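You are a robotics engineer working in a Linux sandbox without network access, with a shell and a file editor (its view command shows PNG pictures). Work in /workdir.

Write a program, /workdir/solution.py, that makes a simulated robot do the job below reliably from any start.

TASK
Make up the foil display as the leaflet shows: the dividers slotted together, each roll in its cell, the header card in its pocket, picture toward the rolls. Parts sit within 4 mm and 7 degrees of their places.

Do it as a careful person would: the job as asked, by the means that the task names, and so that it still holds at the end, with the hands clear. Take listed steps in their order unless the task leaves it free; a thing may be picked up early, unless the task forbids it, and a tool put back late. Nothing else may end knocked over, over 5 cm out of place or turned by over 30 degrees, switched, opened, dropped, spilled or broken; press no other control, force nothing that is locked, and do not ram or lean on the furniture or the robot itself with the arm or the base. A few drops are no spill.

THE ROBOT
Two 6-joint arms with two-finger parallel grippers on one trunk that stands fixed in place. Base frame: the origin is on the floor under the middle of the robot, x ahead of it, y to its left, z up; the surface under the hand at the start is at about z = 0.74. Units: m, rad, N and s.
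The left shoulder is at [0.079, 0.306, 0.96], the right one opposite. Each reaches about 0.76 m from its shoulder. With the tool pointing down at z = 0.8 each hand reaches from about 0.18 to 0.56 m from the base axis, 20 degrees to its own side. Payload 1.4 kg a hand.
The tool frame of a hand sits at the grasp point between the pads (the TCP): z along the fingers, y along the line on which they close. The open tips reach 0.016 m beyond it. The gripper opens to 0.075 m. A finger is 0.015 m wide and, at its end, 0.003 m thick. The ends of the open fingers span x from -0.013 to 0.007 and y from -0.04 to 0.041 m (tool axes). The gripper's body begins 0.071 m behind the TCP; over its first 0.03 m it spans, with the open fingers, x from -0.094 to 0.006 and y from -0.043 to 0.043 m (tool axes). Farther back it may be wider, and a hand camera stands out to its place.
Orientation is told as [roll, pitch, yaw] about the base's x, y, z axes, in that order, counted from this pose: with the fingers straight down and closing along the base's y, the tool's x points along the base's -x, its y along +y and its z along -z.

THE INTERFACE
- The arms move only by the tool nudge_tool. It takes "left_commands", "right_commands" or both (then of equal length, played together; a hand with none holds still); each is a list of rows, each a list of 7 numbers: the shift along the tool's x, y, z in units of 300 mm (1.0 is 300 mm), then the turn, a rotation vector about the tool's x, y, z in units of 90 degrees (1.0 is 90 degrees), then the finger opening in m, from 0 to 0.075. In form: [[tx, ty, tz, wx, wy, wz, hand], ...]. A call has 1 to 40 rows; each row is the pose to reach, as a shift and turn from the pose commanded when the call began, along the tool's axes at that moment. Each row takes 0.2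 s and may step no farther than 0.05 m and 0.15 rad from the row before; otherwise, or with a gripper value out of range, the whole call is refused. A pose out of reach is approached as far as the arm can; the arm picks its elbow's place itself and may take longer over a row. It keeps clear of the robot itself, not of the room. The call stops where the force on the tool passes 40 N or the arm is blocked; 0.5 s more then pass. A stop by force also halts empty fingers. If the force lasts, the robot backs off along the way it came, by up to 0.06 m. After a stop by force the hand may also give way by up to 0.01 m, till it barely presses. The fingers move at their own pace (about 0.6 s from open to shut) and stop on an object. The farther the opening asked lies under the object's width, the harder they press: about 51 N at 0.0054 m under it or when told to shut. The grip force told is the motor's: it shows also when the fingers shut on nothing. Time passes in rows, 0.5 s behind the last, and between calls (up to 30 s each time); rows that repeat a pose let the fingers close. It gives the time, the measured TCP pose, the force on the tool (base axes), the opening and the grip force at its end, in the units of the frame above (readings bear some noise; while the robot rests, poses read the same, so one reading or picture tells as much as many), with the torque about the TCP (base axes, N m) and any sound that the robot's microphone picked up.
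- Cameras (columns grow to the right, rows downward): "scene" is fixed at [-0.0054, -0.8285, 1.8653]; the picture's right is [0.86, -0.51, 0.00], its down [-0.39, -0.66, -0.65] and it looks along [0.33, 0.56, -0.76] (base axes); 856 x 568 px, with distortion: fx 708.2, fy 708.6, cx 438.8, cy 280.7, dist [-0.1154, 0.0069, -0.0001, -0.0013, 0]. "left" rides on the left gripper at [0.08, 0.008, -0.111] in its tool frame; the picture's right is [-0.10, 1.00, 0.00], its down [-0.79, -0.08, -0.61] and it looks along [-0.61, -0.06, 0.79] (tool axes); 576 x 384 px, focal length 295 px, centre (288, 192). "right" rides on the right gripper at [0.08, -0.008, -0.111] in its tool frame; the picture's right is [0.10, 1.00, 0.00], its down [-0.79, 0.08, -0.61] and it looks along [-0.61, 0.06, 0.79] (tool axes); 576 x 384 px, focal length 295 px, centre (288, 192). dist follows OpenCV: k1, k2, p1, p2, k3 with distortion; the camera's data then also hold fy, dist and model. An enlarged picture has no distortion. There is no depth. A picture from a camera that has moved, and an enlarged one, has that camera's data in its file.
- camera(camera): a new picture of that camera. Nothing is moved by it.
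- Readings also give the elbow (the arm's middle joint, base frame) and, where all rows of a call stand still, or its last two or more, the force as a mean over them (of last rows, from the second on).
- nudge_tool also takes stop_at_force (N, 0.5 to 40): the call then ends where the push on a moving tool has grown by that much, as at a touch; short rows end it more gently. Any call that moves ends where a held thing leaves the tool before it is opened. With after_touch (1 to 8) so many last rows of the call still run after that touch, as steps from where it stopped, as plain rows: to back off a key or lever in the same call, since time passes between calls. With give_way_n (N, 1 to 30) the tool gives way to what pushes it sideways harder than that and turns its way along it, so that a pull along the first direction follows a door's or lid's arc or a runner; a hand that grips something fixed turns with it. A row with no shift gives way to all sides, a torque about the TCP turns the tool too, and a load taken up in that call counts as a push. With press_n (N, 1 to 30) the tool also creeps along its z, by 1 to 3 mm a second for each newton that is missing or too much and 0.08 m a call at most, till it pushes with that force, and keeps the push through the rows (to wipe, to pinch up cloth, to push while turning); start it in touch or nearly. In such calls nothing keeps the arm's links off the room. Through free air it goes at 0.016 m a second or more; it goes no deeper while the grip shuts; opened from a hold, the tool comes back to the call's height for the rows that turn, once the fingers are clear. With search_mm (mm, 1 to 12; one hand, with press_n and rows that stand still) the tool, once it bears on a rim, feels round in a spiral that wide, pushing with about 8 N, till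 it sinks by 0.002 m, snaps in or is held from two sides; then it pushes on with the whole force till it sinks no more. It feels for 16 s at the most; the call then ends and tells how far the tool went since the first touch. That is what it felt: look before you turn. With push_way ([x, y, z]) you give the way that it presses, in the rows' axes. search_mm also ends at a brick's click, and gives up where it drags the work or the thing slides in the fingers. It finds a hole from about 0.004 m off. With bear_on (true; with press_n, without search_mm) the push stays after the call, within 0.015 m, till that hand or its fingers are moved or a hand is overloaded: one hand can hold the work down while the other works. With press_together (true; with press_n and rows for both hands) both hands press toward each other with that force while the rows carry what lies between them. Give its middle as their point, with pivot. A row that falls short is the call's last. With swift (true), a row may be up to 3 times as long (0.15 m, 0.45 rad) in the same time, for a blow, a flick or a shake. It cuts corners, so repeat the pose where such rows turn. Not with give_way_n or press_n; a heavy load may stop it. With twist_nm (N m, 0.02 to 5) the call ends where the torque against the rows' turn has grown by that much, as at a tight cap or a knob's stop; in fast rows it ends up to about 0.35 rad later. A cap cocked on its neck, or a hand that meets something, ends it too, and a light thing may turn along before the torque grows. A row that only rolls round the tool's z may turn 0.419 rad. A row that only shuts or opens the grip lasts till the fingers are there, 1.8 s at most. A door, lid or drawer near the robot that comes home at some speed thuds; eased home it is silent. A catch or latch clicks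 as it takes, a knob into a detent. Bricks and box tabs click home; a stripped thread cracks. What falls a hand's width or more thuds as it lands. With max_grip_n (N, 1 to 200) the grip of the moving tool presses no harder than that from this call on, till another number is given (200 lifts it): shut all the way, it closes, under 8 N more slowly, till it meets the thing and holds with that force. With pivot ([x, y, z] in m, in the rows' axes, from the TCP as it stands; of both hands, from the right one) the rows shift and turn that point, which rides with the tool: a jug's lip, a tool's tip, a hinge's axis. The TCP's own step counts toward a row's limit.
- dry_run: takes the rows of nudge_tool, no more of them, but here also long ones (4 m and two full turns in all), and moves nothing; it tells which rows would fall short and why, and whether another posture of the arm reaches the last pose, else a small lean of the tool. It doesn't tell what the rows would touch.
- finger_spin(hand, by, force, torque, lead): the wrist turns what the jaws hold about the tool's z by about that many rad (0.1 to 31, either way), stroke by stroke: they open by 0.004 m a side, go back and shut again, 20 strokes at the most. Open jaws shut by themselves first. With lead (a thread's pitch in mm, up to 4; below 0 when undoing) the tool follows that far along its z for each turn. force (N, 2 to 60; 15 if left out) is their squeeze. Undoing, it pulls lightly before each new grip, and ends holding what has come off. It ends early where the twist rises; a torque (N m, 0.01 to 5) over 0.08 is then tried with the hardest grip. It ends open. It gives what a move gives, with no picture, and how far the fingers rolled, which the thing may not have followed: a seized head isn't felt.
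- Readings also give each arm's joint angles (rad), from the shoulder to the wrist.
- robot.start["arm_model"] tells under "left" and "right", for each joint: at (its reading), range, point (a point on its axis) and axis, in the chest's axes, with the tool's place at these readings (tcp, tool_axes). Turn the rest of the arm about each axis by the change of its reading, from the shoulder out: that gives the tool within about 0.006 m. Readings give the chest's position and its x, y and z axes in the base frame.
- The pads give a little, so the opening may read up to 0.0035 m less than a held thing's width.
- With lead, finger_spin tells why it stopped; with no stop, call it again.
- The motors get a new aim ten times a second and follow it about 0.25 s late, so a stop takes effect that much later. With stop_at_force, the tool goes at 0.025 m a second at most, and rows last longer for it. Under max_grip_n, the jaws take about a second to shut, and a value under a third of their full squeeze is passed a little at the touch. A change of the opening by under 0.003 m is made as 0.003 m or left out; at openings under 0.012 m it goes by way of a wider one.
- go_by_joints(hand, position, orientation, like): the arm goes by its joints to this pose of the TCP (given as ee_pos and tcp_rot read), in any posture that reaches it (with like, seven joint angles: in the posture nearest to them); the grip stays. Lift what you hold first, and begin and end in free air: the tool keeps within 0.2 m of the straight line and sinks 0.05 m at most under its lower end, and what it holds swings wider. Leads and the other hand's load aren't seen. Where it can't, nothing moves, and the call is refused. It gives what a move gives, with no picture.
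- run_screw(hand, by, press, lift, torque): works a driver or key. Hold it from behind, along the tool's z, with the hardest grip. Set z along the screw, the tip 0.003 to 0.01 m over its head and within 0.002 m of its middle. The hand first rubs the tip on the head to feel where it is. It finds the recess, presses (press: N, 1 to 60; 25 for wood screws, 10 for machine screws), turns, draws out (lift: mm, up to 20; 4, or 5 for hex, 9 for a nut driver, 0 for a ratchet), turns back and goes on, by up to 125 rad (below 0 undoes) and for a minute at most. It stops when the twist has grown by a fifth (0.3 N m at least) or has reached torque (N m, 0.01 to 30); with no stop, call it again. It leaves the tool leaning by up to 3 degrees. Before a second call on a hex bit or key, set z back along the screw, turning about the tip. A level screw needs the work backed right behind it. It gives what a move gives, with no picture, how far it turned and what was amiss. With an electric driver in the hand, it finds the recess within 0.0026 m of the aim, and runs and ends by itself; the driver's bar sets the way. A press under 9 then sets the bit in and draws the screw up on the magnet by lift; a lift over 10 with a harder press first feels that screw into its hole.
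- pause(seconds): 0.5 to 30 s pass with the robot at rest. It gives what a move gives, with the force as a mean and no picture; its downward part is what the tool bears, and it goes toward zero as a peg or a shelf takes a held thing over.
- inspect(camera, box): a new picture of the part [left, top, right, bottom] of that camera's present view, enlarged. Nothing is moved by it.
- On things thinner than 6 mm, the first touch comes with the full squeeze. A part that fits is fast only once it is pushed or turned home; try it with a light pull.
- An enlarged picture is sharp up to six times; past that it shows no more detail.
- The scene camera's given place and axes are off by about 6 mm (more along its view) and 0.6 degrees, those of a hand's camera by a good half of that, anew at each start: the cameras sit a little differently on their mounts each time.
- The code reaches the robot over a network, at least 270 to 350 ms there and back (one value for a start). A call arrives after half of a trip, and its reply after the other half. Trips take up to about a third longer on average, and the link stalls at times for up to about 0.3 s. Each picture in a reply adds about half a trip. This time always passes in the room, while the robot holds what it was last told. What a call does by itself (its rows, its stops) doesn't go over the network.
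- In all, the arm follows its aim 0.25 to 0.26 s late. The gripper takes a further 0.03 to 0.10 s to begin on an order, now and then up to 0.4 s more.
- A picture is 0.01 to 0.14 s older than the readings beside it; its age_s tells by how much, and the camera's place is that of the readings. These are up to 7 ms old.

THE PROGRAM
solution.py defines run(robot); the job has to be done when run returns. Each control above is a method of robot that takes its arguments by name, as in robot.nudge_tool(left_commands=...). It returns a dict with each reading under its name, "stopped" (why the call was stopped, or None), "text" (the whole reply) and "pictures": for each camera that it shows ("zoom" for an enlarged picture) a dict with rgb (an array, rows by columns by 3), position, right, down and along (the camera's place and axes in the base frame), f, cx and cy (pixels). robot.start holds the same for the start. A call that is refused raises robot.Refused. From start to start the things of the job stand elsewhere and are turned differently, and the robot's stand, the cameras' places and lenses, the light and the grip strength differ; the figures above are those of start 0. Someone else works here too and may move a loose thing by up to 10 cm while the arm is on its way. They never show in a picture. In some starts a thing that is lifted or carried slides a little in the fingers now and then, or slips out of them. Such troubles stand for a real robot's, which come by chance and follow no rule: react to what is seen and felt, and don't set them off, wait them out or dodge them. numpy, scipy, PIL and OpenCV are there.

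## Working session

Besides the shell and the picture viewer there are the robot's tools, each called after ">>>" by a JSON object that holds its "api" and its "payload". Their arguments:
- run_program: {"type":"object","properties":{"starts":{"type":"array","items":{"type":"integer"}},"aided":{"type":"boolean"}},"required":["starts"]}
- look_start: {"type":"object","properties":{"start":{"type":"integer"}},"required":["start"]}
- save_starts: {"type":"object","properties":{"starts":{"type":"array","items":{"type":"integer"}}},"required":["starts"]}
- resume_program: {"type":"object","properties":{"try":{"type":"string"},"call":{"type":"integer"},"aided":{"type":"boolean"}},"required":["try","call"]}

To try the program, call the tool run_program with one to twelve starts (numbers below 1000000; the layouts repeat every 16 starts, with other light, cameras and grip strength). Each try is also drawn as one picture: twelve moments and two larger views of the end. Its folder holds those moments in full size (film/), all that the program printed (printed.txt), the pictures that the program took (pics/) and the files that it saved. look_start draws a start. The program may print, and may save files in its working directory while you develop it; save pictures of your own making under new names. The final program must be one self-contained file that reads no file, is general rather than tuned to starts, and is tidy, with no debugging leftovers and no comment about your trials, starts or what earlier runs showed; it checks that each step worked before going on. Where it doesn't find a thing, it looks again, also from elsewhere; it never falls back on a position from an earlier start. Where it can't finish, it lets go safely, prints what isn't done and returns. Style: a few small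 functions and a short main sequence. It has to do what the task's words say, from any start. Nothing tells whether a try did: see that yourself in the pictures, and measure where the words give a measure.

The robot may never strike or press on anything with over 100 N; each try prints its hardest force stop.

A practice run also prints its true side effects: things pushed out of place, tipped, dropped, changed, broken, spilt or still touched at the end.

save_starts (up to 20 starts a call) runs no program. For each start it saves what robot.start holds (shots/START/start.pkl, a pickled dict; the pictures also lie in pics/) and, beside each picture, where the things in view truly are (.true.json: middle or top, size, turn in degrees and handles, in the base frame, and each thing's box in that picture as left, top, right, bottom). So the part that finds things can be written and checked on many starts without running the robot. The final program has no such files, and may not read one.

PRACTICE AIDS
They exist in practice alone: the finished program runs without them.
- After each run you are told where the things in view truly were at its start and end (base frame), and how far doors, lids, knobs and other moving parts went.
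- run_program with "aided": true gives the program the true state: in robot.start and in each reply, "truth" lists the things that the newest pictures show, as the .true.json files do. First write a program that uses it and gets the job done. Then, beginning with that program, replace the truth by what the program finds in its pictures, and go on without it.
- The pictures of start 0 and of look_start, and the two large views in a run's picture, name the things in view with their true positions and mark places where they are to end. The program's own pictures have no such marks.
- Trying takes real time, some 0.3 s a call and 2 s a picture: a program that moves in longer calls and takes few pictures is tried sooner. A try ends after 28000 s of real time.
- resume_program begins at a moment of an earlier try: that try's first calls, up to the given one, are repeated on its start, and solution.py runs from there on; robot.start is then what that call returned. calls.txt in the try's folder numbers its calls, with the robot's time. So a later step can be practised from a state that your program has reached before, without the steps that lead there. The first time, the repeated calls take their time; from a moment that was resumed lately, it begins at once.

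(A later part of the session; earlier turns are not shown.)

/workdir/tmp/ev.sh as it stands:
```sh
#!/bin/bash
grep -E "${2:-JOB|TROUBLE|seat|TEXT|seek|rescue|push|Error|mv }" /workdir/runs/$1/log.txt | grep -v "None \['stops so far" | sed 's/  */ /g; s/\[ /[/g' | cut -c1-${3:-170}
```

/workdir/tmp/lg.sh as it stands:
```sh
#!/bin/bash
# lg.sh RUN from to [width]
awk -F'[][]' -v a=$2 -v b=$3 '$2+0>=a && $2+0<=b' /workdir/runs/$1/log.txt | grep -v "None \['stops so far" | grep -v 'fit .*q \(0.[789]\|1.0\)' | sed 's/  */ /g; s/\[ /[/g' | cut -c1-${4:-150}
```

>>> {"api": "run_program", "payload": {"starts": [48,49,50,52,54,56,59,60,61,62,63,55], "aided": true}}

```text
start 48: the program ran to its end; ended at 1358 s after 608 calls; force stops 0; side effects: none; picture: runs/045_start48/film.png
truly, at the start (base frame, m): display box middle [0.467, -0.068, 0.762], turned -76.0 degrees; slotted divider middle [0.436, 0.237, 0.766], turned -94.0 degrees; slotted divider middle [0.481, 0.233, 0.766], turned -94.0 degrees; slotted divider middle [0.526, 0.23, 0.766], turned -94.0 degrees; slotted divider middle [0.571, 0.227, 0.766], turned -94.0 degrees; header card middle [0.613, 0.224, 0.821], turned -94.0 degrees; gold foil roll middle [0.456, -0.346, 0.772], turned -104.0 degrees; silver foil roll middle [0.386, -0.201, 0.772], turned -101.0 degrees; orange foil roll middle [0.628, -0.21, 0.772], turned -84.0 degrees; red foil roll middle [0.331, -0.389, 0.772], turned -82.0 degrees; pink foil roll middle [0.608, -0.15, 0.772], turned -75.0 degrees; purple foil roll middle [0.545, -0.216, 0.772], turned -58.0 degrees; blue foil roll middle [0.311, -0.168, 0.772], turned -101.0 degrees; green foil roll middle [0.596, -0.386, 0.772], turned -122.0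 degrees; black foil roll middle [0.45, -0.208, 0.772], turned -118.0 degrees; small letter t block middle [0.37, 0.49, 0.752], turned -98.0 degrees
truly, at the end (base frame, m): display box middle [0.445, -0.075, 0.762], turned -74.0 degrees; slotted divider middle [0.461, -0.07, 0.764], turned -74.0 degrees; slotted divider middle [0.42, -0.082, 0.764], turned -74.0 degrees; slotted divider middle [0.447, -0.096, 0.764], turned 16.0 degrees; slotted divider middle [0.435, -0.056, 0.764], turned 16.0 degrees; header card middle [0.506, -0.056, 0.819], turned -73.0 degrees; gold foil roll middle [0.47, -0.022, 0.776], turned -41.0 degrees; silver foil roll middle [0.481, -0.064, 0.776], turned -56.0 degrees; orange foil roll middle [0.492, -0.106, 0.776], turned -41.0 degrees; red foil roll middle [0.43, -0.037, 0.776], turned -1.0 degrees; pink foil roll middle [0.441, -0.076, 0.776], turned -28.0 degrees; purple foil roll middle [0.453, -0.118, 0.776], turned -6.0 degrees; blue foil roll middle [0.389, -0.047, 0.776], turned -67.0 degrees; green foil roll middle [0.401, -0.088, 0.776], turned -50.0 degrees; black foil roll middle [0.413, -0.129, 0.776], turned -67.0 degrees; small letter t block middle [0.37, 0.49, 0.752], turned -98.0 degrees
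Trying again: the fingers do not get round the pink roll.
The display is made up.

start 49: the program ran to its end; ended at 1600 s after 698 calls; force stops 0; side effects: none; picture: runs/045_start49/film.png
truly, at the start (base frame, m): display box middle [0.526, -0.031, 0.762], turned -114.0 degrees; slotted divider middle [0.435, 0.19, 0.766], turned -54.0 degrees; slotted divider middle [0.471, 0.217, 0.766], turned -54.0 degrees; slotted divider middle [0.508, 0.243, 0.766], turned -54.0 degrees; slotted divider middle [0.544, 0.269, 0.766], turned -54.0 degrees; header card middle [0.579, 0.294, 0.821], turned -54.0 degrees; gold foil roll middle [0.506, -0.324, 0.772], turned -88.0 degrees; silver foil roll middle [0.365, -0.143, 0.772], turned -69.0 degrees; orange foil roll middle [0.584, -0.217, 0.772], turned -105.0 degrees; red foil roll middle [0.309, -0.217, 0.772], turned -106.0 degrees; pink foil roll middle [0.534, -0.158, 0.772], turned -95.0 degrees; purple foil roll middle [0.518, -0.239, 0.772], turned -127.0 degrees; blue foil roll middle [0.433, -0.252, 0.772], turned -114.0 degrees; green foil roll middle [0.611, -0.342, 0.772], turned -98.0 degrees; black foil roll middle [0.463, -0.163, 0.772], turned -95.0 degrees; slotted rest middle [0.508, 0.243, 0.749], turned -54.0 degrees
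truly, at the end (base frame, m): display box middle [0.502, -0.014, 0.762], turned -113.0 degrees; slotted divider middle [0.517, -0.021, 0.764], turned -113.0 degrees; slotted divider middle [0.478, -0.004, 0.764], turned -113.0 degrees; slotted divider middle [0.489, -0.032, 0.764], turned -24.0 degrees; slotted divider middle [0.506, 0.008, 0.764], turned -24.0 degrees; header card middle [0.561, -0.038, 0.819], turned -113.0 degrees; gold foil roll middle [0.555, 0.011, 0.776], turned -60.0 degrees; silver foil roll middle [0.535, -0.031, 0.776], turned -67.0 degrees; orange foil roll middle [0.519, -0.068, 0.776], turned -92.0 degrees; red foil roll middle [0.516, 0.028, 0.776], turned -135.0 degrees; pink foil roll middle [0.496, -0.014, 0.776], turned -94.0 degrees; purple foil roll middle [0.479, -0.052, 0.776], turned -114.0 degrees; blue foil roll middle [0.475, 0.045, 0.776], turned 14.0 degrees; green foil roll middle [0.46, 0.007, 0.776], turned -72.0 degrees; black foil roll middle [0.442, -0.035, 0.776], turned -92.0 degrees; slotted rest middle [0.508, 0.243, 0.749], turned -54.0 degrees
Trying again: the divider 3 does not go in.
Trying again: something slipped from the right hand.
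The display is made up.

start 50: the program ran to its end; ended at 1439 s after 617 calls; force stops 0; side effects: none; picture: runs/045_start50/film.png
truly, at the start (base frame, m): display box middle [0.492, -0.02, 0.762], turned -126.0 degrees; slotted divider middle [0.465, 0.206, 0.766], turned -98.0 degrees; slotted divider middle [0.509, 0.2, 0.766], turned -98.0 degrees; slotted divider middle [0.554, 0.193, 0.766], turned -98.0 degrees; slotted divider middle [0.598, 0.187, 0.766], turned -98.0 degrees; header card middle [0.64, 0.181, 0.821], turned -98.0 degrees; gold foil roll middle [0.519, -0.313, 0.772], turned -112.0 degrees; silver foil roll middle [0.355, -0.126, 0.772], turned -119.0 degrees; orange foil roll middle [0.616, -0.237, 0.772], turned -83.0 degrees; red foil roll middle [0.328, -0.201, 0.772], turned -96.0 degrees; pink foil roll middle [0.666, -0.041, 0.772], turned -101.0 degrees; purple foil roll middle [0.423, -0.161, 0.772], turned -110.0 degrees; blue foil roll middle [0.384, -0.243, 0.772], turned -95.0 degrees; green foil roll middle [0.594, -0.331, 0.772], turned -54.0 degrees; black foil roll middle [0.643, -0.138, 0.772], turned -58.0 degrees; small letter t block middle [0.42, 0.54, 0.752], turned -98.0 degrees
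truly, at the end (base frame, m): display box middle [0.48, -0.025, 0.762], turned -124.0 degrees; slotted divider middle [0.494, -0.033, 0.764], turned -124.0 degrees; slotted divider middle [0.458, -0.011, 0.764], turned -124.0 degrees; slotted divider middle [0.464, -0.04, 0.764], turned -32.0 degrees; slotted divider middle [0.488, -0.004, 0.764], turned -31.0 degrees; header card middle [0.535, -0.061, 0.819], turned -124.0 degrees; gold foil roll middle [0.537, -0.01, 0.776], turned -99.0 degrees; silver foil roll middle [0.514, -0.043, 0.776], turned -145.0 degrees; orange foil roll middle [0.484, -0.082, 0.776], turned -77.0 degrees; red foil roll middle [0.501, 0.013, 0.776], turned -95.0 degrees; pink foil roll middle [0.476, -0.022, 0.776], turned -102.0 degrees; purple foil roll middle [0.452, -0.057, 0.776], turned -124.0 degrees; blue foil roll middle [0.465, 0.038, 0.776], turned -94.0 degrees; green foil roll middle [0.439, 0.002, 0.776], turned 127.0 degrees; black foil roll middle [0.415, -0.033, 0.776], turned -60.0 degrees; slotted rest middle [0.541, 0.187, 0.749], turned -101.0 degrees
Trying again: something slipped from the right hand.
Not put in: header card.

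start 52: the program ran to its end; ended at 1480 s after 631 calls; force stops 0; side effects: none; picture: runs/045_start52/film.png
truly, at the start (base frame, m): display box middle [0.5, 0.023, 0.762], turned -116.0 degrees; slotted divider middle [0.405, 0.233, 0.766], turned -84.0 degrees; slotted divider middle [0.45, 0.238, 0.766], turned -84.0 degrees; slotted divider middle [0.494, 0.243, 0.766], turned -84.0 degrees; slotted divider middle [0.539, 0.248, 0.766], turned -84.0 degrees; header card middle [0.581, 0.252, 0.821], turned -84.0 degrees; gold foil roll middle [0.491, -0.253, 0.772], turned -106.0 degrees; silver foil roll middle [0.403, -0.125, 0.772], turned -118.0 degrees; orange foil roll middle [0.574, -0.194, 0.772], turned -74.0 degrees; red foil roll middle [0.293, -0.217, 0.772], turned -63.0 degrees; pink foil roll middle [0.562, -0.127, 0.772], turned -83.0 degrees; purple foil roll middle [0.499, -0.164, 0.772], turned -99.0 degrees; blue foil roll middle [0.421, -0.21, 0.772], turned -52.0 degrees; green foil roll middle [0.566, -0.295, 0.772], turned -81.0 degrees; black foil roll middle [0.475, -0.11, 0.772], turned -90.0 degrees; small letter t block middle [0.37, 0.59, 0.752], turned -98.0 degrees
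truly, at the end (base frame, m): display box middle [0.501, 0.012, 0.762], turned -114.0 degrees; slotted divider middle [0.517, 0.005, 0.764], turned -115.0 degrees; slotted divider middle [0.479, 0.023, 0.764], turned -114.0 degrees; slotted divider middle [0.489, -0.005, 0.764], turned -24.0 degrees; slotted divider middle [0.506, 0.034, 0.764], turned -26.0 degrees; header card middle [0.56, -0.013, 0.819], turned -114.0 degrees; gold foil roll middle [0.553, 0.033, 0.776], turned -93.0 degrees; silver foil roll middle [0.536, -0.004, 0.776], turned -132.0 degrees; orange foil roll middle [0.519, -0.04, 0.776], turned -71.0 degrees; red foil roll middle [0.515, 0.054, 0.776], turned -105.0 degrees; pink foil roll middle [0.498, 0.012, 0.776], turned -82.0 degrees; purple foil roll middle [0.48, -0.025, 0.776], turned -45.0 degrees; blue foil roll middle [0.478, 0.071, 0.776], turned -46.0 degrees; green foil roll middle [0.462, 0.034, 0.776], turned -68.0 degrees; black foil roll middle [0.44, -0.006, 0.776], turned -94.0 degrees; slotted rest middle [0.485, 0.239, 0.749], turned -85.0 degrees
Trying again: the silver roll is not where it was.
The display is made up.

start 54: the program ran to its end; ended at 1488 s after 655 calls; force stops 0; side effects: none; picture: runs/045_start54/film.png
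truly, at the start (base frame, m): display box middle [0.436, 0.02, 0.762], turned -124.0 degrees; slotted divider middle [0.391, 0.29, 0.766], turned -93.0 degrees; slotted divider middle [0.436, 0.287, 0.766], turned -93.0 degrees; slotted divider middle [0.481, 0.285, 0.766], turned -93.0 degrees; slotted divider middle [0.526, 0.282, 0.766], turned -93.0 degrees; header card middle [0.568, 0.28, 0.821], turned -93.0 degrees; gold foil roll middle [0.455, -0.321, 0.772], turned -66.0 degrees; silver foil roll middle [0.292, -0.115, 0.772], turned -105.0 degrees; orange foil roll middle [0.55, -0.245, 0.772], turned -89.0 degrees; red foil roll middle [0.302, -0.19, 0.772], turned -59.0 degrees; pink foil roll middle [0.571, -0.179, 0.772], turned -100.0 degrees; purple foil roll middle [0.385, -0.136, 0.772], turned -68.0 degrees; blue foil roll middle [0.35, -0.255, 0.772], turned -79.0 degrees; green foil roll middle [0.567, -0.316, 0.772], turned -102.0 degrees; black foil roll middle [0.481, -0.184, 0.772], turned -116.0 degrees; slotted rest middle [0.481, 0.285, 0.749], turned -93.0 degrees
truly, at the end (base frame, m): display box middle [0.431, 0.041, 0.762], turned -111.0 degrees; slotted divider middle [0.447, 0.034, 0.764], turned -111.0 degrees; slotted divider middle [0.408, 0.05, 0.764], turned -111.0 degrees; slotted divider middle [0.42, 0.022, 0.764], turned -23.0 degrees; slotted divider middle [0.435, 0.062, 0.764], turned -21.0 degrees; header card middle [0.561, 0.28, 0.821], turned -94.0 degrees; gold foil roll middle [0.484, 0.067, 0.776], turned -38.0 degrees; silver foil roll middle [0.468, 0.028, 0.776], turned -124.0 degrees; orange foil roll middle [0.451, -0.013, 0.776], turned -66.0 degrees; red foil roll middle [0.443, 0.083, 0.776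], turned -80.0 degrees; pink foil roll middle [0.43, 0.044, 0.776], turned -92.0 degrees; purple foil roll middle [0.411, 0.001, 0.776], turned -71.0 degrees; blue foil roll middle [0.406, 0.098, 0.776], turned -67.0 degrees; green foil roll middle [0.387, 0.06, 0.776], turned -77.0 degrees; black foil roll middle [0.373, 0.02, 0.776], turned -109.0 degrees; slotted rest middle [0.466, 0.287, 0.749], turned -94.0 degrees
Trying again: the red roll is not to be seen.
Trying again: the fingers do not get round the header card.
Trying again: the fingers do not get round the header card.
Trying again: the fingers do not get round the header card.
Trying again: the fingers do not get round the header card.
Trying again: the fingers do not get round the header card.
Trying again: the fingers do not get round the header card.
Stopped: the header card could not be put in.
Not put in: header card.

start 56: the program ran to its end; ended at 1513 s after 681 calls; force stops 0; side effects: none; picture: runs/045_start56/film.png
truly, at the start (base frame, m): display box middle [0.451, -0.009, 0.762], turned -104.0 degrees; slotted divider middle [0.281, 0.243, 0.766], turned -93.0 degrees; slotted divider middle [0.326, 0.24, 0.766], turned -93.0 degrees; slotted divider middle [0.371, 0.238, 0.766], turned -93.0 degrees; slotted divider middle [0.416, 0.235, 0.766], turned -93.0 degrees; header card middle [0.458, 0.232, 0.821], turned -93.0 degrees; gold foil roll middle [0.461, -0.341, 0.772], turned -80.0 degrees; silver foil roll middle [0.371, -0.135, 0.772], turned -93.0 degrees; orange foil roll middle [0.541, -0.222, 0.772], turned -111.0 degrees; red foil roll middle [0.34, -0.306, 0.772], turned -107.0 degrees; pink foil roll middle [0.548, -0.145, 0.772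], turned -95.0 degrees; purple foil roll middle [0.473, -0.278, 0.772], turned -90.0 degrees; blue foil roll middle [0.296, -0.196, 0.772], turned -102.0 degrees; green foil roll middle [0.539, -0.323, 0.772], turned -118.0 degrees; black foil roll middle [0.426, -0.164, 0.772], turned -85.0 degrees; slotted rest middle [0.371, 0.238, 0.749], turned -93.0 degrees
truly, at the end (base frame, m): display box middle [0.422, -0.005, 0.762], turned -91.0 degrees; slotted divider middle [0.439, -0.004, 0.764], turned -91.0 degrees; slotted divider middle [0.397, -0.005, 0.764], turned -91.0 degrees; slotted divider middle [0.418, -0.026, 0.764], turned 0.0 degrees; slotted divider middle [0.419, 0.017, 0.764], turned 0.0 degrees; header card middle [0.487, -0.006, 0.819], turned -90.0 degrees; gold foil roll middle [0.462, 0.038, 0.776], turned -33.0 degrees; silver foil roll middle [0.46, -0.004, 0.776], turned -61.0 degrees; orange foil roll middle [0.46, -0.048, 0.776], turned -75.0 degrees; red foil roll middle [0.418, 0.038, 0.776], turned -60.0 degrees; pink foil roll middle [0.419, -0.003, 0.776], turned -68.0 degrees; purple foil roll middle [0.417, -0.046, 0.776], turned -48.0 degrees; blue foil roll middle [0.374, 0.036, 0.776], turned -103.0 degrees; green foil roll middle [0.378, -0.002, 0.776], turned -74.0 degrees; black foil roll middle [0.373, -0.048, 0.776], turned -63.0 degrees; slotted rest middle [0.375, 0.237, 0.749], turned -94.0 degrees
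Trying again: something slipped from the right hand.
Trying again: something slipped from the right hand.
The display is made up.

start 59: the program ran to its end; ended at 1564 s after 752 calls; force stops 0; side effects: display blue on the floor; picture: runs/045_start59/film.png
truly, at the start (base frame, m): display box middle [0.51, 0.069, 0.762], turned -102.0 degrees; slotted divider middle [0.412, 0.279, 0.766], turned -63.0 degrees; slotted divider middle [0.452, 0.299, 0.766], turned -63.0 degrees; slotted divider middle [0.492, 0.32, 0.766], turned -63.0 degrees; slotted divider middle [0.532, 0.34, 0.766], turned -63.0 degrees; header card middle [0.57, 0.36, 0.821], turned -63.0 degrees; gold foil roll middle [0.476, -0.269, 0.772], turned -88.0 degrees; silver foil roll middle [0.385, -0.12, 0.772], turned -70.0 degrees; orange foil roll middle [0.624, -0.081, 0.772], turned -70.0 degrees; red foil roll middle [0.373, -0.275, 0.772], turned -86.0 degrees; pink foil roll middle [0.636, 0.002, 0.772], turned -96.0 degrees; purple foil roll middle [0.532, -0.147, 0.772], turned -79.0 degrees; blue foil roll middle [0.29, -0.122, 0.772], turned -96.0 degrees; green foil roll middle [0.626, -0.21, 0.772], turned -55.0 degrees; black foil roll middle [0.472, -0.141, 0.772], turned -85.0 degrees; slotted rest middle [0.492, 0.32, 0.749], turned -63.0 degrees
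truly, at the end (base frame, m): display box middle [0.505, 0.071, 0.762], turned -95.0 degrees; slotted divider middle [0.521, 0.069, 0.764], turned -95.0 degrees; slotted divider middle [0.479, 0.073, 0.764], turned -95.0 degrees; slotted divider middle [0.498, 0.05, 0.764], turned -6.0 degrees; slotted divider middle [0.502, 0.093, 0.764], turned -6.0 degrees; header card middle [0.57, 0.356, 0.821], turned -63.0 degrees; gold foil roll middle [0.545, 0.11, 0.776], turned -52.0 degrees; silver foil roll middle [0.542, 0.068, 0.776], turned -62.0 degrees; orange foil roll middle [0.538, 0.025, 0.776], turned -50.0 degrees; red foil roll middle [0.505, 0.114, 0.776], turned -46.0 degrees; pink foil roll middle [0.5, 0.073, 0.776], turned -93.0 degrees; purple foil roll middle [0.495, 0.028, 0.776], turned -57.0 degrees; green foil roll middle [0.626, -0.21, 0.772], turned -55.0 degrees; black foil roll middle [0.472, -0.141, 0.772], turned -85.0 degrees; slotted rest middle [0.486, 0.313, 0.749], turned -63.0 degrees; small letter t block middle [0.37, 0.59, 0.752], turned -98.0 degrees
Trying again: something slipped from the right hand.
Trying again: the blue roll is not to be seen.
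Trying again: the blue roll is not to be seen.
Trying again: the blue roll is not to be seen.
Trying again: the blue roll is not to be seen.
Trying again: the blue roll is not to be seen.
Stopped: the blue roll could not be put in.
Not put in: blue roll, green roll, black roll, header card.

start 60: the program ran to its end; ended at 1634 s after 702 calls; force stops 0; side effects: none; picture: runs/045_start60/film.png
truly, at the start (base frame, m): display box middle [0.474, 0.005, 0.762], turned -90.0 degrees; slotted divider middle [0.438, 0.303, 0.766], turned -76.0 degrees; slotted divider middle [0.482, 0.314, 0.766], turned -76.0 degrees; slotted divider middle [0.526, 0.325, 0.766], turned -76.0 degrees; slotted divider middle [0.569, 0.336, 0.766], turned -76.0 degrees; header card middle [0.61, 0.347, 0.821], turned -76.0 degrees; gold foil roll middle [0.447, -0.254, 0.772], turned -103.0 degrees; silver foil roll middle [0.356, -0.113, 0.772], turned -78.0 degrees; orange foil roll middle [0.539, -0.198, 0.772], turned -80.0 degrees; red foil roll middle [0.32, -0.263, 0.772], turned -80.0 degrees; pink foil roll middle [0.628, 0.019, 0.772], turned -102.0 degrees; purple foil roll middle [0.458, -0.189, 0.772], turned -108.0 degrees; blue foil roll middle [0.369, -0.177, 0.772], turned -98.0 degrees; green foil roll middle [0.629, -0.219, 0.772], turned -126.0 degrees; black foil roll middle [0.504, -0.113, 0.772], turned -61.0 degrees; small letter t block middle [0.37, 0.59, 0.752], turned -98.0 degrees
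truly, at the end (base frame, m): display box middle [0.444, -0.002, 0.762], turned -75.0 degrees; slotted divider middle [0.46, 0.003, 0.764], turned -75.0 degrees; slotted divider middle [0.42, -0.008, 0.764], turned -75.0 degrees; slotted divider middle [0.445, -0.024, 0.764], turned 15.0 degrees; slotted divider middle [0.435, 0.017, 0.764], turned 15.0 degrees; header card middle [0.507, 0.014, 0.819], turned -74.0 degrees; gold foil roll middle [0.469, 0.048, 0.776], turned -36.0 degrees; silver foil roll middle [0.481, 0.009, 0.776], turned -89.0 degrees; orange foil roll middle [0.491, -0.034, 0.776], turned -26.0 degrees; red foil roll middle [0.429, 0.038, 0.776], turned -47.0 degrees; pink foil roll middle [0.44, -0.004, 0.776], turned -67.0 degrees; purple foil roll middle [0.449, -0.042, 0.776], turned -63.0 degrees; blue foil roll middle [0.387, 0.026, 0.776], turned -59.0 degrees; green foil roll middle [0.4, -0.014, 0.776], turned -65.0 degrees; black foil roll middle [0.411, -0.055, 0.776], turned -22.0 degrees; slotted rest middle [0.52, 0.319, 0.749], turned -77.0 degrees
Trying again: the green roll is not where it was.
The display is made up.

start 61: the program ran to its end; ended at 1313 s after 576 calls; force stops 0; side effects: none; picture: runs/045_start61/film.png
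truly, at the start (base frame, m): display box middle [0.513, -0.01, 0.762], turned -119.0 degrees; slotted divider middle [0.446, 0.204, 0.766], turned -86.0 degrees; slotted divider middle [0.491, 0.207, 0.766], turned -86.0 degrees; slotted divider middle [0.536, 0.21, 0.766], turned -86.0 degrees; slotted divider middle [0.58, 0.213, 0.766], turned -86.0 degrees; header card middle [0.623, 0.216, 0.821], turned -86.0 degrees; gold foil roll middle [0.536, -0.339, 0.772], turned -91.0 degrees; silver foil roll middle [0.405, -0.149, 0.772], turned -120.0 degrees; orange foil roll middle [0.687, -0.249, 0.772], turned -120.0 degrees; red foil roll middle [0.438, -0.306, 0.772], turned -109.0 degrees; pink foil roll middle [0.618, -0.208, 0.772], turned -63.0 degrees; purple foil roll middle [0.543, -0.224, 0.772], turned -89.0 degrees; blue foil roll middle [0.336, -0.135, 0.772], turned -67.0 degrees; green foil roll middle [0.619, -0.3, 0.772], turned -119.0 degrees; black foil roll middle [0.54, -0.168, 0.772], turned -95.0 degrees; small letter t block middle [0.42, 0.54, 0.752], turned -98.0 degrees
truly, at the end (base frame, m): display box middle [0.51, -0.029, 0.762], turned -117.0 degrees; slotted divider middle [0.525, -0.036, 0.764], turned -117.0 degrees; slotted divider middle [0.487, -0.017, 0.764], turned -117.0 degrees; slotted divider middle [0.497, -0.046, 0.764], turned -28.0 degrees; slotted divider middle [0.517, -0.007, 0.764], turned -28.0 degrees; header card middle [0.568, -0.057, 0.819], turned -117.0 degrees; gold foil roll middle [0.566, -0.008, 0.776], turned -70.0 degrees; silver foil roll middle [0.542, -0.046, 0.776], turned -127.0 degrees; orange foil roll middle [0.522, -0.085, 0.776], turned -146.0 degrees; red foil roll middle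 [0.528, 0.011, 0.776], turned -88.0 degrees; pink foil roll middle [0.506, -0.028, 0.776], turned -56.0 degrees; purple foil roll middle [0.487, -0.066, 0.776], turned -140.0 degrees; blue foil roll middle [0.49, 0.031, 0.776], turned -86.0 degrees; green foil roll middle [0.47, -0.007, 0.776], turned -101.0 degrees; black foil roll middle [0.45, -0.046, 0.776], turned -92.0 degrees; small letter t block middle [0.42, 0.54, 0.752], turned -98.0 degrees
The display is made up.

start 62: the program ran to its end; ended at 1495 s after 692 calls; force stops 0; side effects: display green on the floor; picture: runs/045_start62/film.png
truly, at the start (base frame, m): display box middle [0.578, 0.012, 0.762], turned -117.0 degrees; slotted divider middle [0.418, 0.285, 0.766], turned -119.0 degrees; slotted divider middle [0.458, 0.263, 0.766], turned -119.0 degrees; slotted divider middle [0.497, 0.241, 0.766], turned -119.0 degrees; slotted divider middle [0.536, 0.22, 0.766], turned -119.0 degrees; header card middle [0.574, 0.199, 0.821], turned -119.0 degrees; gold foil roll middle [0.532, -0.343, 0.772], turned -117.0 degrees; silver foil roll middle [0.367, -0.155, 0.772], turned -114.0 degrees; orange foil roll middle [0.705, -0.119, 0.772], turned -86.0 degrees; red foil roll middle [0.365, -0.244, 0.772], turned -95.0 degrees; pink foil roll middle [0.645, -0.141, 0.772], turned -74.0 degrees; purple foil roll middle [0.609, -0.244, 0.772], turned -91.0 degrees; blue foil roll middle [0.47, -0.252, 0.772], turned -62.0 degrees; green foil roll middle [0.672, -0.286, 0.772], turned -96.0 degrees; black foil roll middle [0.518, -0.175, 0.772], turned -105.0 degrees; small letter t block middle [0.42, 0.54, 0.752], turned -98.0 degrees
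truly, at the end (base frame, m): display box middle [0.365, 0.018, 0.762], turned -117.0 degrees; slotted divider middle [0.38, 0.011, 0.764], turned 63.0 degrees; slotted divider middle [0.342, 0.031, 0.764], turned 63.0 degrees; slotted divider middle [0.352, 0.002, 0.764], turned -28.0 degrees; slotted divider middle [0.371, 0.04, 0.764], turned -27.0 degrees; header card middle [0.569, 0.203, 0.821], turned -119.0 degrees; gold foil roll middle [0.421, 0.04, 0.776], turned -94.0 degrees; silver foil roll middle [0.401, 0.001, 0.776], turned -115.0 degrees; orange foil roll middle [0.381, -0.038, 0.776], turned -86.0 degrees; red foil roll middle [0.382, 0.059, 0.776], turned -90.0 degrees; pink foil roll middle [0.362, 0.02, 0.776], turned -55.0 degrees; purple foil roll middle [0.34, -0.017, 0.776], turned -73.0 degrees; blue foil roll middle [0.343, 0.079, 0.776], turned -54.0 degrees; green foil roll middle [0.179, -0.453, 0.018], turned 86.0 degrees; black foil roll middle [0.518, -0.175, 0.772], turned -105.0 degrees; slotted rest middle [0.486, 0.249, 0.749], turned -119.0 degrees
Trying again: the box is not where it was.
Trying again: the fingers do not get round the pink roll.
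Trying again: the fingers do not get round the pink roll.
Trying again: the box is not where it was.
Trying again: the right hand is held up.
Trying again: the right hand is held up.
Trying again: the right hand is held up.
Trying again: the right hand is held up.
Trying again: the right hand is held up.
Stopped: the green roll could not be put in.
Not done: the right hand is held up.
Not done: the right hand is held up.
Not done: the right hand is held up.
Not put in: green roll, black roll, header card.

start 63: the program ran to its end; ended at 1406 s after 613 calls; force stops 0; side effects: none; picture: runs/045_start63/film.png
truly, at the start (base frame, m): display box middle [0.444, -0.084, 0.762], turned -110.0 degrees; slotted divider middle [0.394, 0.256, 0.766], turned -109.0 degrees; slotted divider middle [0.437, 0.241, 0.766], turned -109.0 degrees; slotted divider middle [0.479, 0.227, 0.766], turned -109.0 degrees; slotted divider middle [0.522, 0.212, 0.766], turned -109.0 degrees; header card middle [0.562, 0.198, 0.821], turned -109.0 degrees; gold foil roll middle [0.451, -0.378, 0.772], turned -80.0 degrees; silver foil roll middle [0.303, -0.12, 0.772], turned -80.0 degrees; orange foil roll middle [0.576, -0.266, 0.772], turned -78.0 degrees; red foil roll middle [0.304, -0.239, 0.772], turned -71.0 degrees; pink foil roll middle [0.586, -0.185, 0.772], turned -85.0 degrees; purple foil roll middle [0.452, -0.317, 0.772], turned -91.0 degrees; blue foil roll middle [0.371, -0.31, 0.772], turned -98.0 degrees; green foil roll middle [0.636, -0.377, 0.772], turned -64.0 degrees; black foil roll middle [0.46, -0.256, 0.772], turned -65.0 degrees; small letter t block middle [0.37, 0.49, 0.752], turned -98.0 degrees
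truly, at the end (base frame, m): display box middle [0.415, -0.082, 0.762], turned -97.0 degrees; slotted divider middle [0.432, -0.083, 0.764], turned -97.0 degrees; slotted divider middle [0.39, -0.078, 0.764], turned -98.0 degrees; slotted divider middle [0.408, -0.102, 0.764], turned -8.0 degrees; slotted divider middle [0.413, -0.06, 0.764], turned -8.0 degrees; header card middle [0.478, -0.089, 0.819], turned -97.0 degrees; gold foil roll middle [0.458, -0.045, 0.776], turned 15.0 degrees; silver foil roll middle [0.454, -0.086, 0.776], turned -78.0 degrees; orange foil roll middle [0.448, -0.129, 0.776], turned -44.0 degrees; red foil roll middle [0.417, -0.04, 0.776], turned -78.0 degrees; pink foil roll middle [0.41, -0.081, 0.776], turned -57.0 degrees; purple foil roll middle [0.407, -0.121, 0.776], turned -52.0 degrees; blue foil roll middle [0.373, -0.033, 0.776], turned -60.0 degrees; green foil roll middle [0.368, -0.075, 0.776], turned -21.0 degrees; black foil roll middle [0.362, -0.117, 0.776], turned -35.0 degrees; slotted rest middle [0.47, 0.227, 0.749], turned -111.0 degrees
The display is made up.

start 55: the program ran to its end; ended at 1483 s after 684 calls; force stops 0; side effects: none; picture: runs/045_start55/film.png
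truly, at the start (base frame, m): display box middle [0.469, 0.037, 0.762], turned -106.0 degrees; slotted divider middle [0.434, 0.282, 0.766], turned -64.0 degrees; slotted divider middle [0.475, 0.301, 0.766], turned -64.0 degrees; slotted divider middle [0.515, 0.321, 0.766], turned -64.0 degrees; slotted divider middle [0.556, 0.341, 0.766], turned -64.0 degrees; header card middle [0.594, 0.36, 0.821], turned -64.0 degrees; gold foil roll middle [0.508, -0.239, 0.772], turned -90.0 degrees; silver foil roll middle [0.33, -0.119, 0.772], turned -98.0 degrees; orange foil roll middle [0.594, -0.192, 0.772], turned -63.0 degrees; red foil roll middle [0.32, -0.196, 0.772], turned -71.0 degrees; pink foil roll middle [0.604, -0.124, 0.772], turned -79.0 degrees; purple foil roll middle [0.486, -0.166, 0.772], turned -93.0 degrees; blue foil roll middle [0.391, -0.126, 0.772], turned -90.0 degrees; green foil roll middle [0.45, -0.271, 0.772], turned -96.0 degrees; black foil roll middle [0.485, -0.102, 0.772], turned -109.0 degrees; small letter t block middle [0.37, 0.59, 0.752], turned -98.0 degrees
truly, at the end (base frame, m): display box middle [0.44, 0.042, 0.762], turned -98.0 degrees; slotted divider middle [0.457, 0.04, 0.764], turned -97.0 degrees; slotted divider middle [0.414, 0.046, 0.764], turned -98.0 degrees; slotted divider middle [0.433, 0.021, 0.764], turned -8.0 degrees; slotted divider middle [0.438, 0.064, 0.764], turned -7.0 degrees; header card middle [0.503, 0.034, 0.819], turned -98.0 degrees; gold foil roll middle [0.482, 0.079, 0.776], turned -65.0 degrees; silver foil roll middle [0.478, 0.037, 0.776], turned -104.0 degrees; orange foil roll middle [0.473, -0.006, 0.776], turned -37.0 degrees; red foil roll middle [0.439, 0.084, 0.776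], turned -80.0 degrees; pink foil roll middle [0.435, 0.042, 0.776], turned -54.0 degrees; purple foil roll middle [0.431, 0.001, 0.776], turned -105.0 degrees; blue foil roll middle [0.399, 0.089, 0.776], turned -79.0 degrees; green foil roll middle [0.394, 0.049, 0.776], turned -70.0 degrees; black foil roll middle [0.389, 0.006, 0.776], turned -102.0 degrees; slotted rest middle [0.51, 0.314, 0.749], turned -65.0 degrees
Trying again: the fingers missed the blue roll.
The display is made up.
```

```bash
cd /workdir; for s in 54 59 62; do echo == $s; tmp/ev.sh 045_start$s 'JOB|TROUBLE|STUCK|Error|TEXT|seek|rescue' 190 | awk '!/JOB/{if(j)print j; j=""; print} /JOB/{j=$0}' | head -40; done
```

```text
== 54
[305] JOB red roll
[305] TROUBLE the red roll is not to be seen
[338] seek red roll [314.3 -180.9 765. ] 1.00 [297.2 -192.8 774.8] [-0. -0. -10.] [('red foil ', array([302., -190., 772.]), -59.0, 0)]
[492] JOB black roll
[523] STUCK [3.8 3. 9.2 -9.2]
[547] JOB header card
[552] TROUBLE the fingers do not get round the header card
[568] TROUBLE the fingers do not get round the header card
[584] TROUBLE the fingers do not get round the header card
[600] TROUBLE the fingers do not get round the header card
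[616] TROUBLE the fingers do not get round the header card
[632] TROUBLE the fingers do not get round the header card
== 59
[177] JOB divider 4
[206] STUCK [0.4 2.6 10.3 -8.3]
[352] JOB pink roll
[386] STUCK [8.3 1.1 9.8 -9.8]
[447] JOB blue roll
[459] TEXT stopped in row 9 (right hand): the held thing left the tool; the commanded pose is now the measured one ['heard: thud', 'stopped in row 9 (right hand): the held thing left the too
[459] TROUBLE something slipped from the right hand
[460] TEXT None ['heard: thud']
[496] seek blue roll [462.9 -519.5 765. ] 0.15 [480.6 -631.5 817.6] [5.5 -1.6 8.2] [('blue foil', array([-82., 347., 18.]), 7.0, 90)]
[512] TROUBLE the blue roll is not to be seen
[561] seek blue roll [465.6 -519. 765. ] 0.12 [446.3 -441. 897. ] [9.3 3.4 -1. ] [('blue foil', array([-82., 347., 18.]), 7.0, 90)]
[564] TROUBLE the blue roll is not to be seen
[613] seek blue roll [467.3 -518.4 765. ] 0.16 [479.7 -648.9 816.9] [-2. 7.6 -6.2] [('blue foil', array([-82., 347., 18.]), 7.0, 90)]
[616] TROUBLE the blue roll is not to be seen
[665] seek blue roll [465.3 -519.7 765. ] 0.17 [479. -646.4 818.9] [-2. 7.5 -6.3] [('blue foil', array([-82., 347., 18.]), 7.0, 90)]
[668] TROUBLE the blue roll is not to be seen
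[717] seek blue roll [467.2 -519.3 765. ] 0.16 [478. -641.5 822.8] [-1.9 7.5 -6.4] [('blue foil', array([-82., 347., 18.]), 7.0, 90)]
[720] TROUBLE the blue roll is not to be seen
== 62
[52] JOB divider 1
[68] TROUBLE the box is not where it was
[276] JOB silver roll
[301] STUCK [3.8 2.3 10.5 -10.5]
[399] JOB pink roll
[404] TROUBLE the fingers do not get round the pink roll
[436] TROUBLE the fingers do not get round the pink roll
[459] seek pink roll [662.3 -144.2 765. ] 0.85 [639.1 -150.1 774.6] [-0.1 -0.2 -10. ] [('pink foil', array([645., -141., 772.]), -74.0, 0)]
[562] JOB green roll
[572] TEXT None ['the right forearm leant on something, up to 6 N']
[573] TEXT None ['the right forearm leant on something, up to 4 N']
[575] TROUBLE the box is not where it was
[576] TEXT None ['right hand out of reach, approached as far as the arm can: row 2 (row 2: the arm would meet the other arm; short by 0.009 m and 0.0 rad)', 'the right forearm leant on somet
[577] TEXT None ['the right forearm leant on something, up to 14 N']
[592] TROUBLE the right hand is held up
[607] TROUBLE the right hand is held up
[622] TROUBLE the right hand is held up
[637] TROUBLE the right hand is held up
[652] TROUBLE the right hand is held up
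[683] TEXT None ['heard: thud, thud']
```

```bash
cd /workdir && tmp/lg.sh 045_start54 547 570 220; echo; tmp/lg.sh 045_start62 399 470 200
```

```text
[547] JOB header card
[548] mv l 15 to [530.5 290.2 947.6] miss [15.9 -1.6 0.6] dj [0.3 -0.7 1.1 -4.8 0.4 0.9] span 498 F [-5.8 -0.8 -1.9] w 53.8 j [0.1 46.9 43.7 86.6 70.2 -93.9]
[552] TROUBLE the fingers do not get round the header card
[560] search box 241 0.71 [400. 42.] -11
[560] fit box [241] q 0.49 moved [0.7 6.7 3.6 0.6 0.7 0.6] 7.1s
[563] search rest 242 0.88 [444. 296.] -5
[563] fit rest [242] q 0.07 moved [4.6 -3.2 3.9 1.1 1.3 0.2] 2.0s
[564] mv l 20 to [535. 295.4 947.1] miss [21.8 1.5 1. ] dj [-0. -1.7 2.9 -7.3 0.5 0.7] span 504 F [-6.2 -1.2 -3. ] w 53.8 j [-0.6 49.7 38.9 89.2 70. -94.6]
[565] mv l 4 to [535. 295.4 935.1] miss [14. 1.2 1. ] dj [0.1 -0.4 0.4 -3.7 0.5 0.8] span 498 F [-5.2 -1.1 -2.5] w 53.8 j [-0.6 48.5 43.9 85.4 70. -94.6]
[567] mv l 8 to [529.4 293.7 918. ] miss [19.9 1.9 0.7] dj [0.1 -0.4 0.2 -5. 0.5 0.7] span 498 F [-5.7 -0.5 -1.7] w 53.8 j [-0.6 50.8 43.9 86.6 69.6 -95.5]
[568] TROUBLE the fingers do not get round the header card

[399] seat red roll 0.88 [-0.6 -0.8 0.2 0.9 -0.6 0. ]
[399] JOB pink roll
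[404] TROUBLE the fingers do not get round the pink roll
[412] search box 180 0.75 [372. 114.] 3
[412] fit box [180] q 0.47 moved [6.5 -4.3 -4.1 0.3 0.4 -0. ] 2.6s
[416] fit pink roll [181, 182] q 0.20 moved [0.2 0.5 -3.5 -1.3 1.1 -0. ] 0.7s
[416] seat pink roll 0.20 [0.2 0.5 -3.5 -1.3 1.1 -0. ]
[436] TROUBLE the fingers do not get round the pink roll
[444] search box 191 0.76 [372. 114.] 3
[444] fit box [191] q 0.48 moved [5.3 -3.9 -4.1 0.1 0.4 0.2] 1.9s
[448] fit pink roll [192, 193] q 0.20 moved [0.2 0.5 -3.6 -1.4 1.4 -0. ] 0.8s
[448] seat pink roll 0.20 [0.2 0.5 -3.6 -1.4 1.4 -0. ]
[459] seek pink roll [662.3 -144.2 765. ] 0.85 [639.1 -150.1 774.6] [-0.1 -0.2 -10. ] [('pink foil', array([645., -141., 772.]), -74.0, 0)]
[465] grasped pink roll w 35.1 [-0. 0.3 2.5 0. -0.1 0.3]
```

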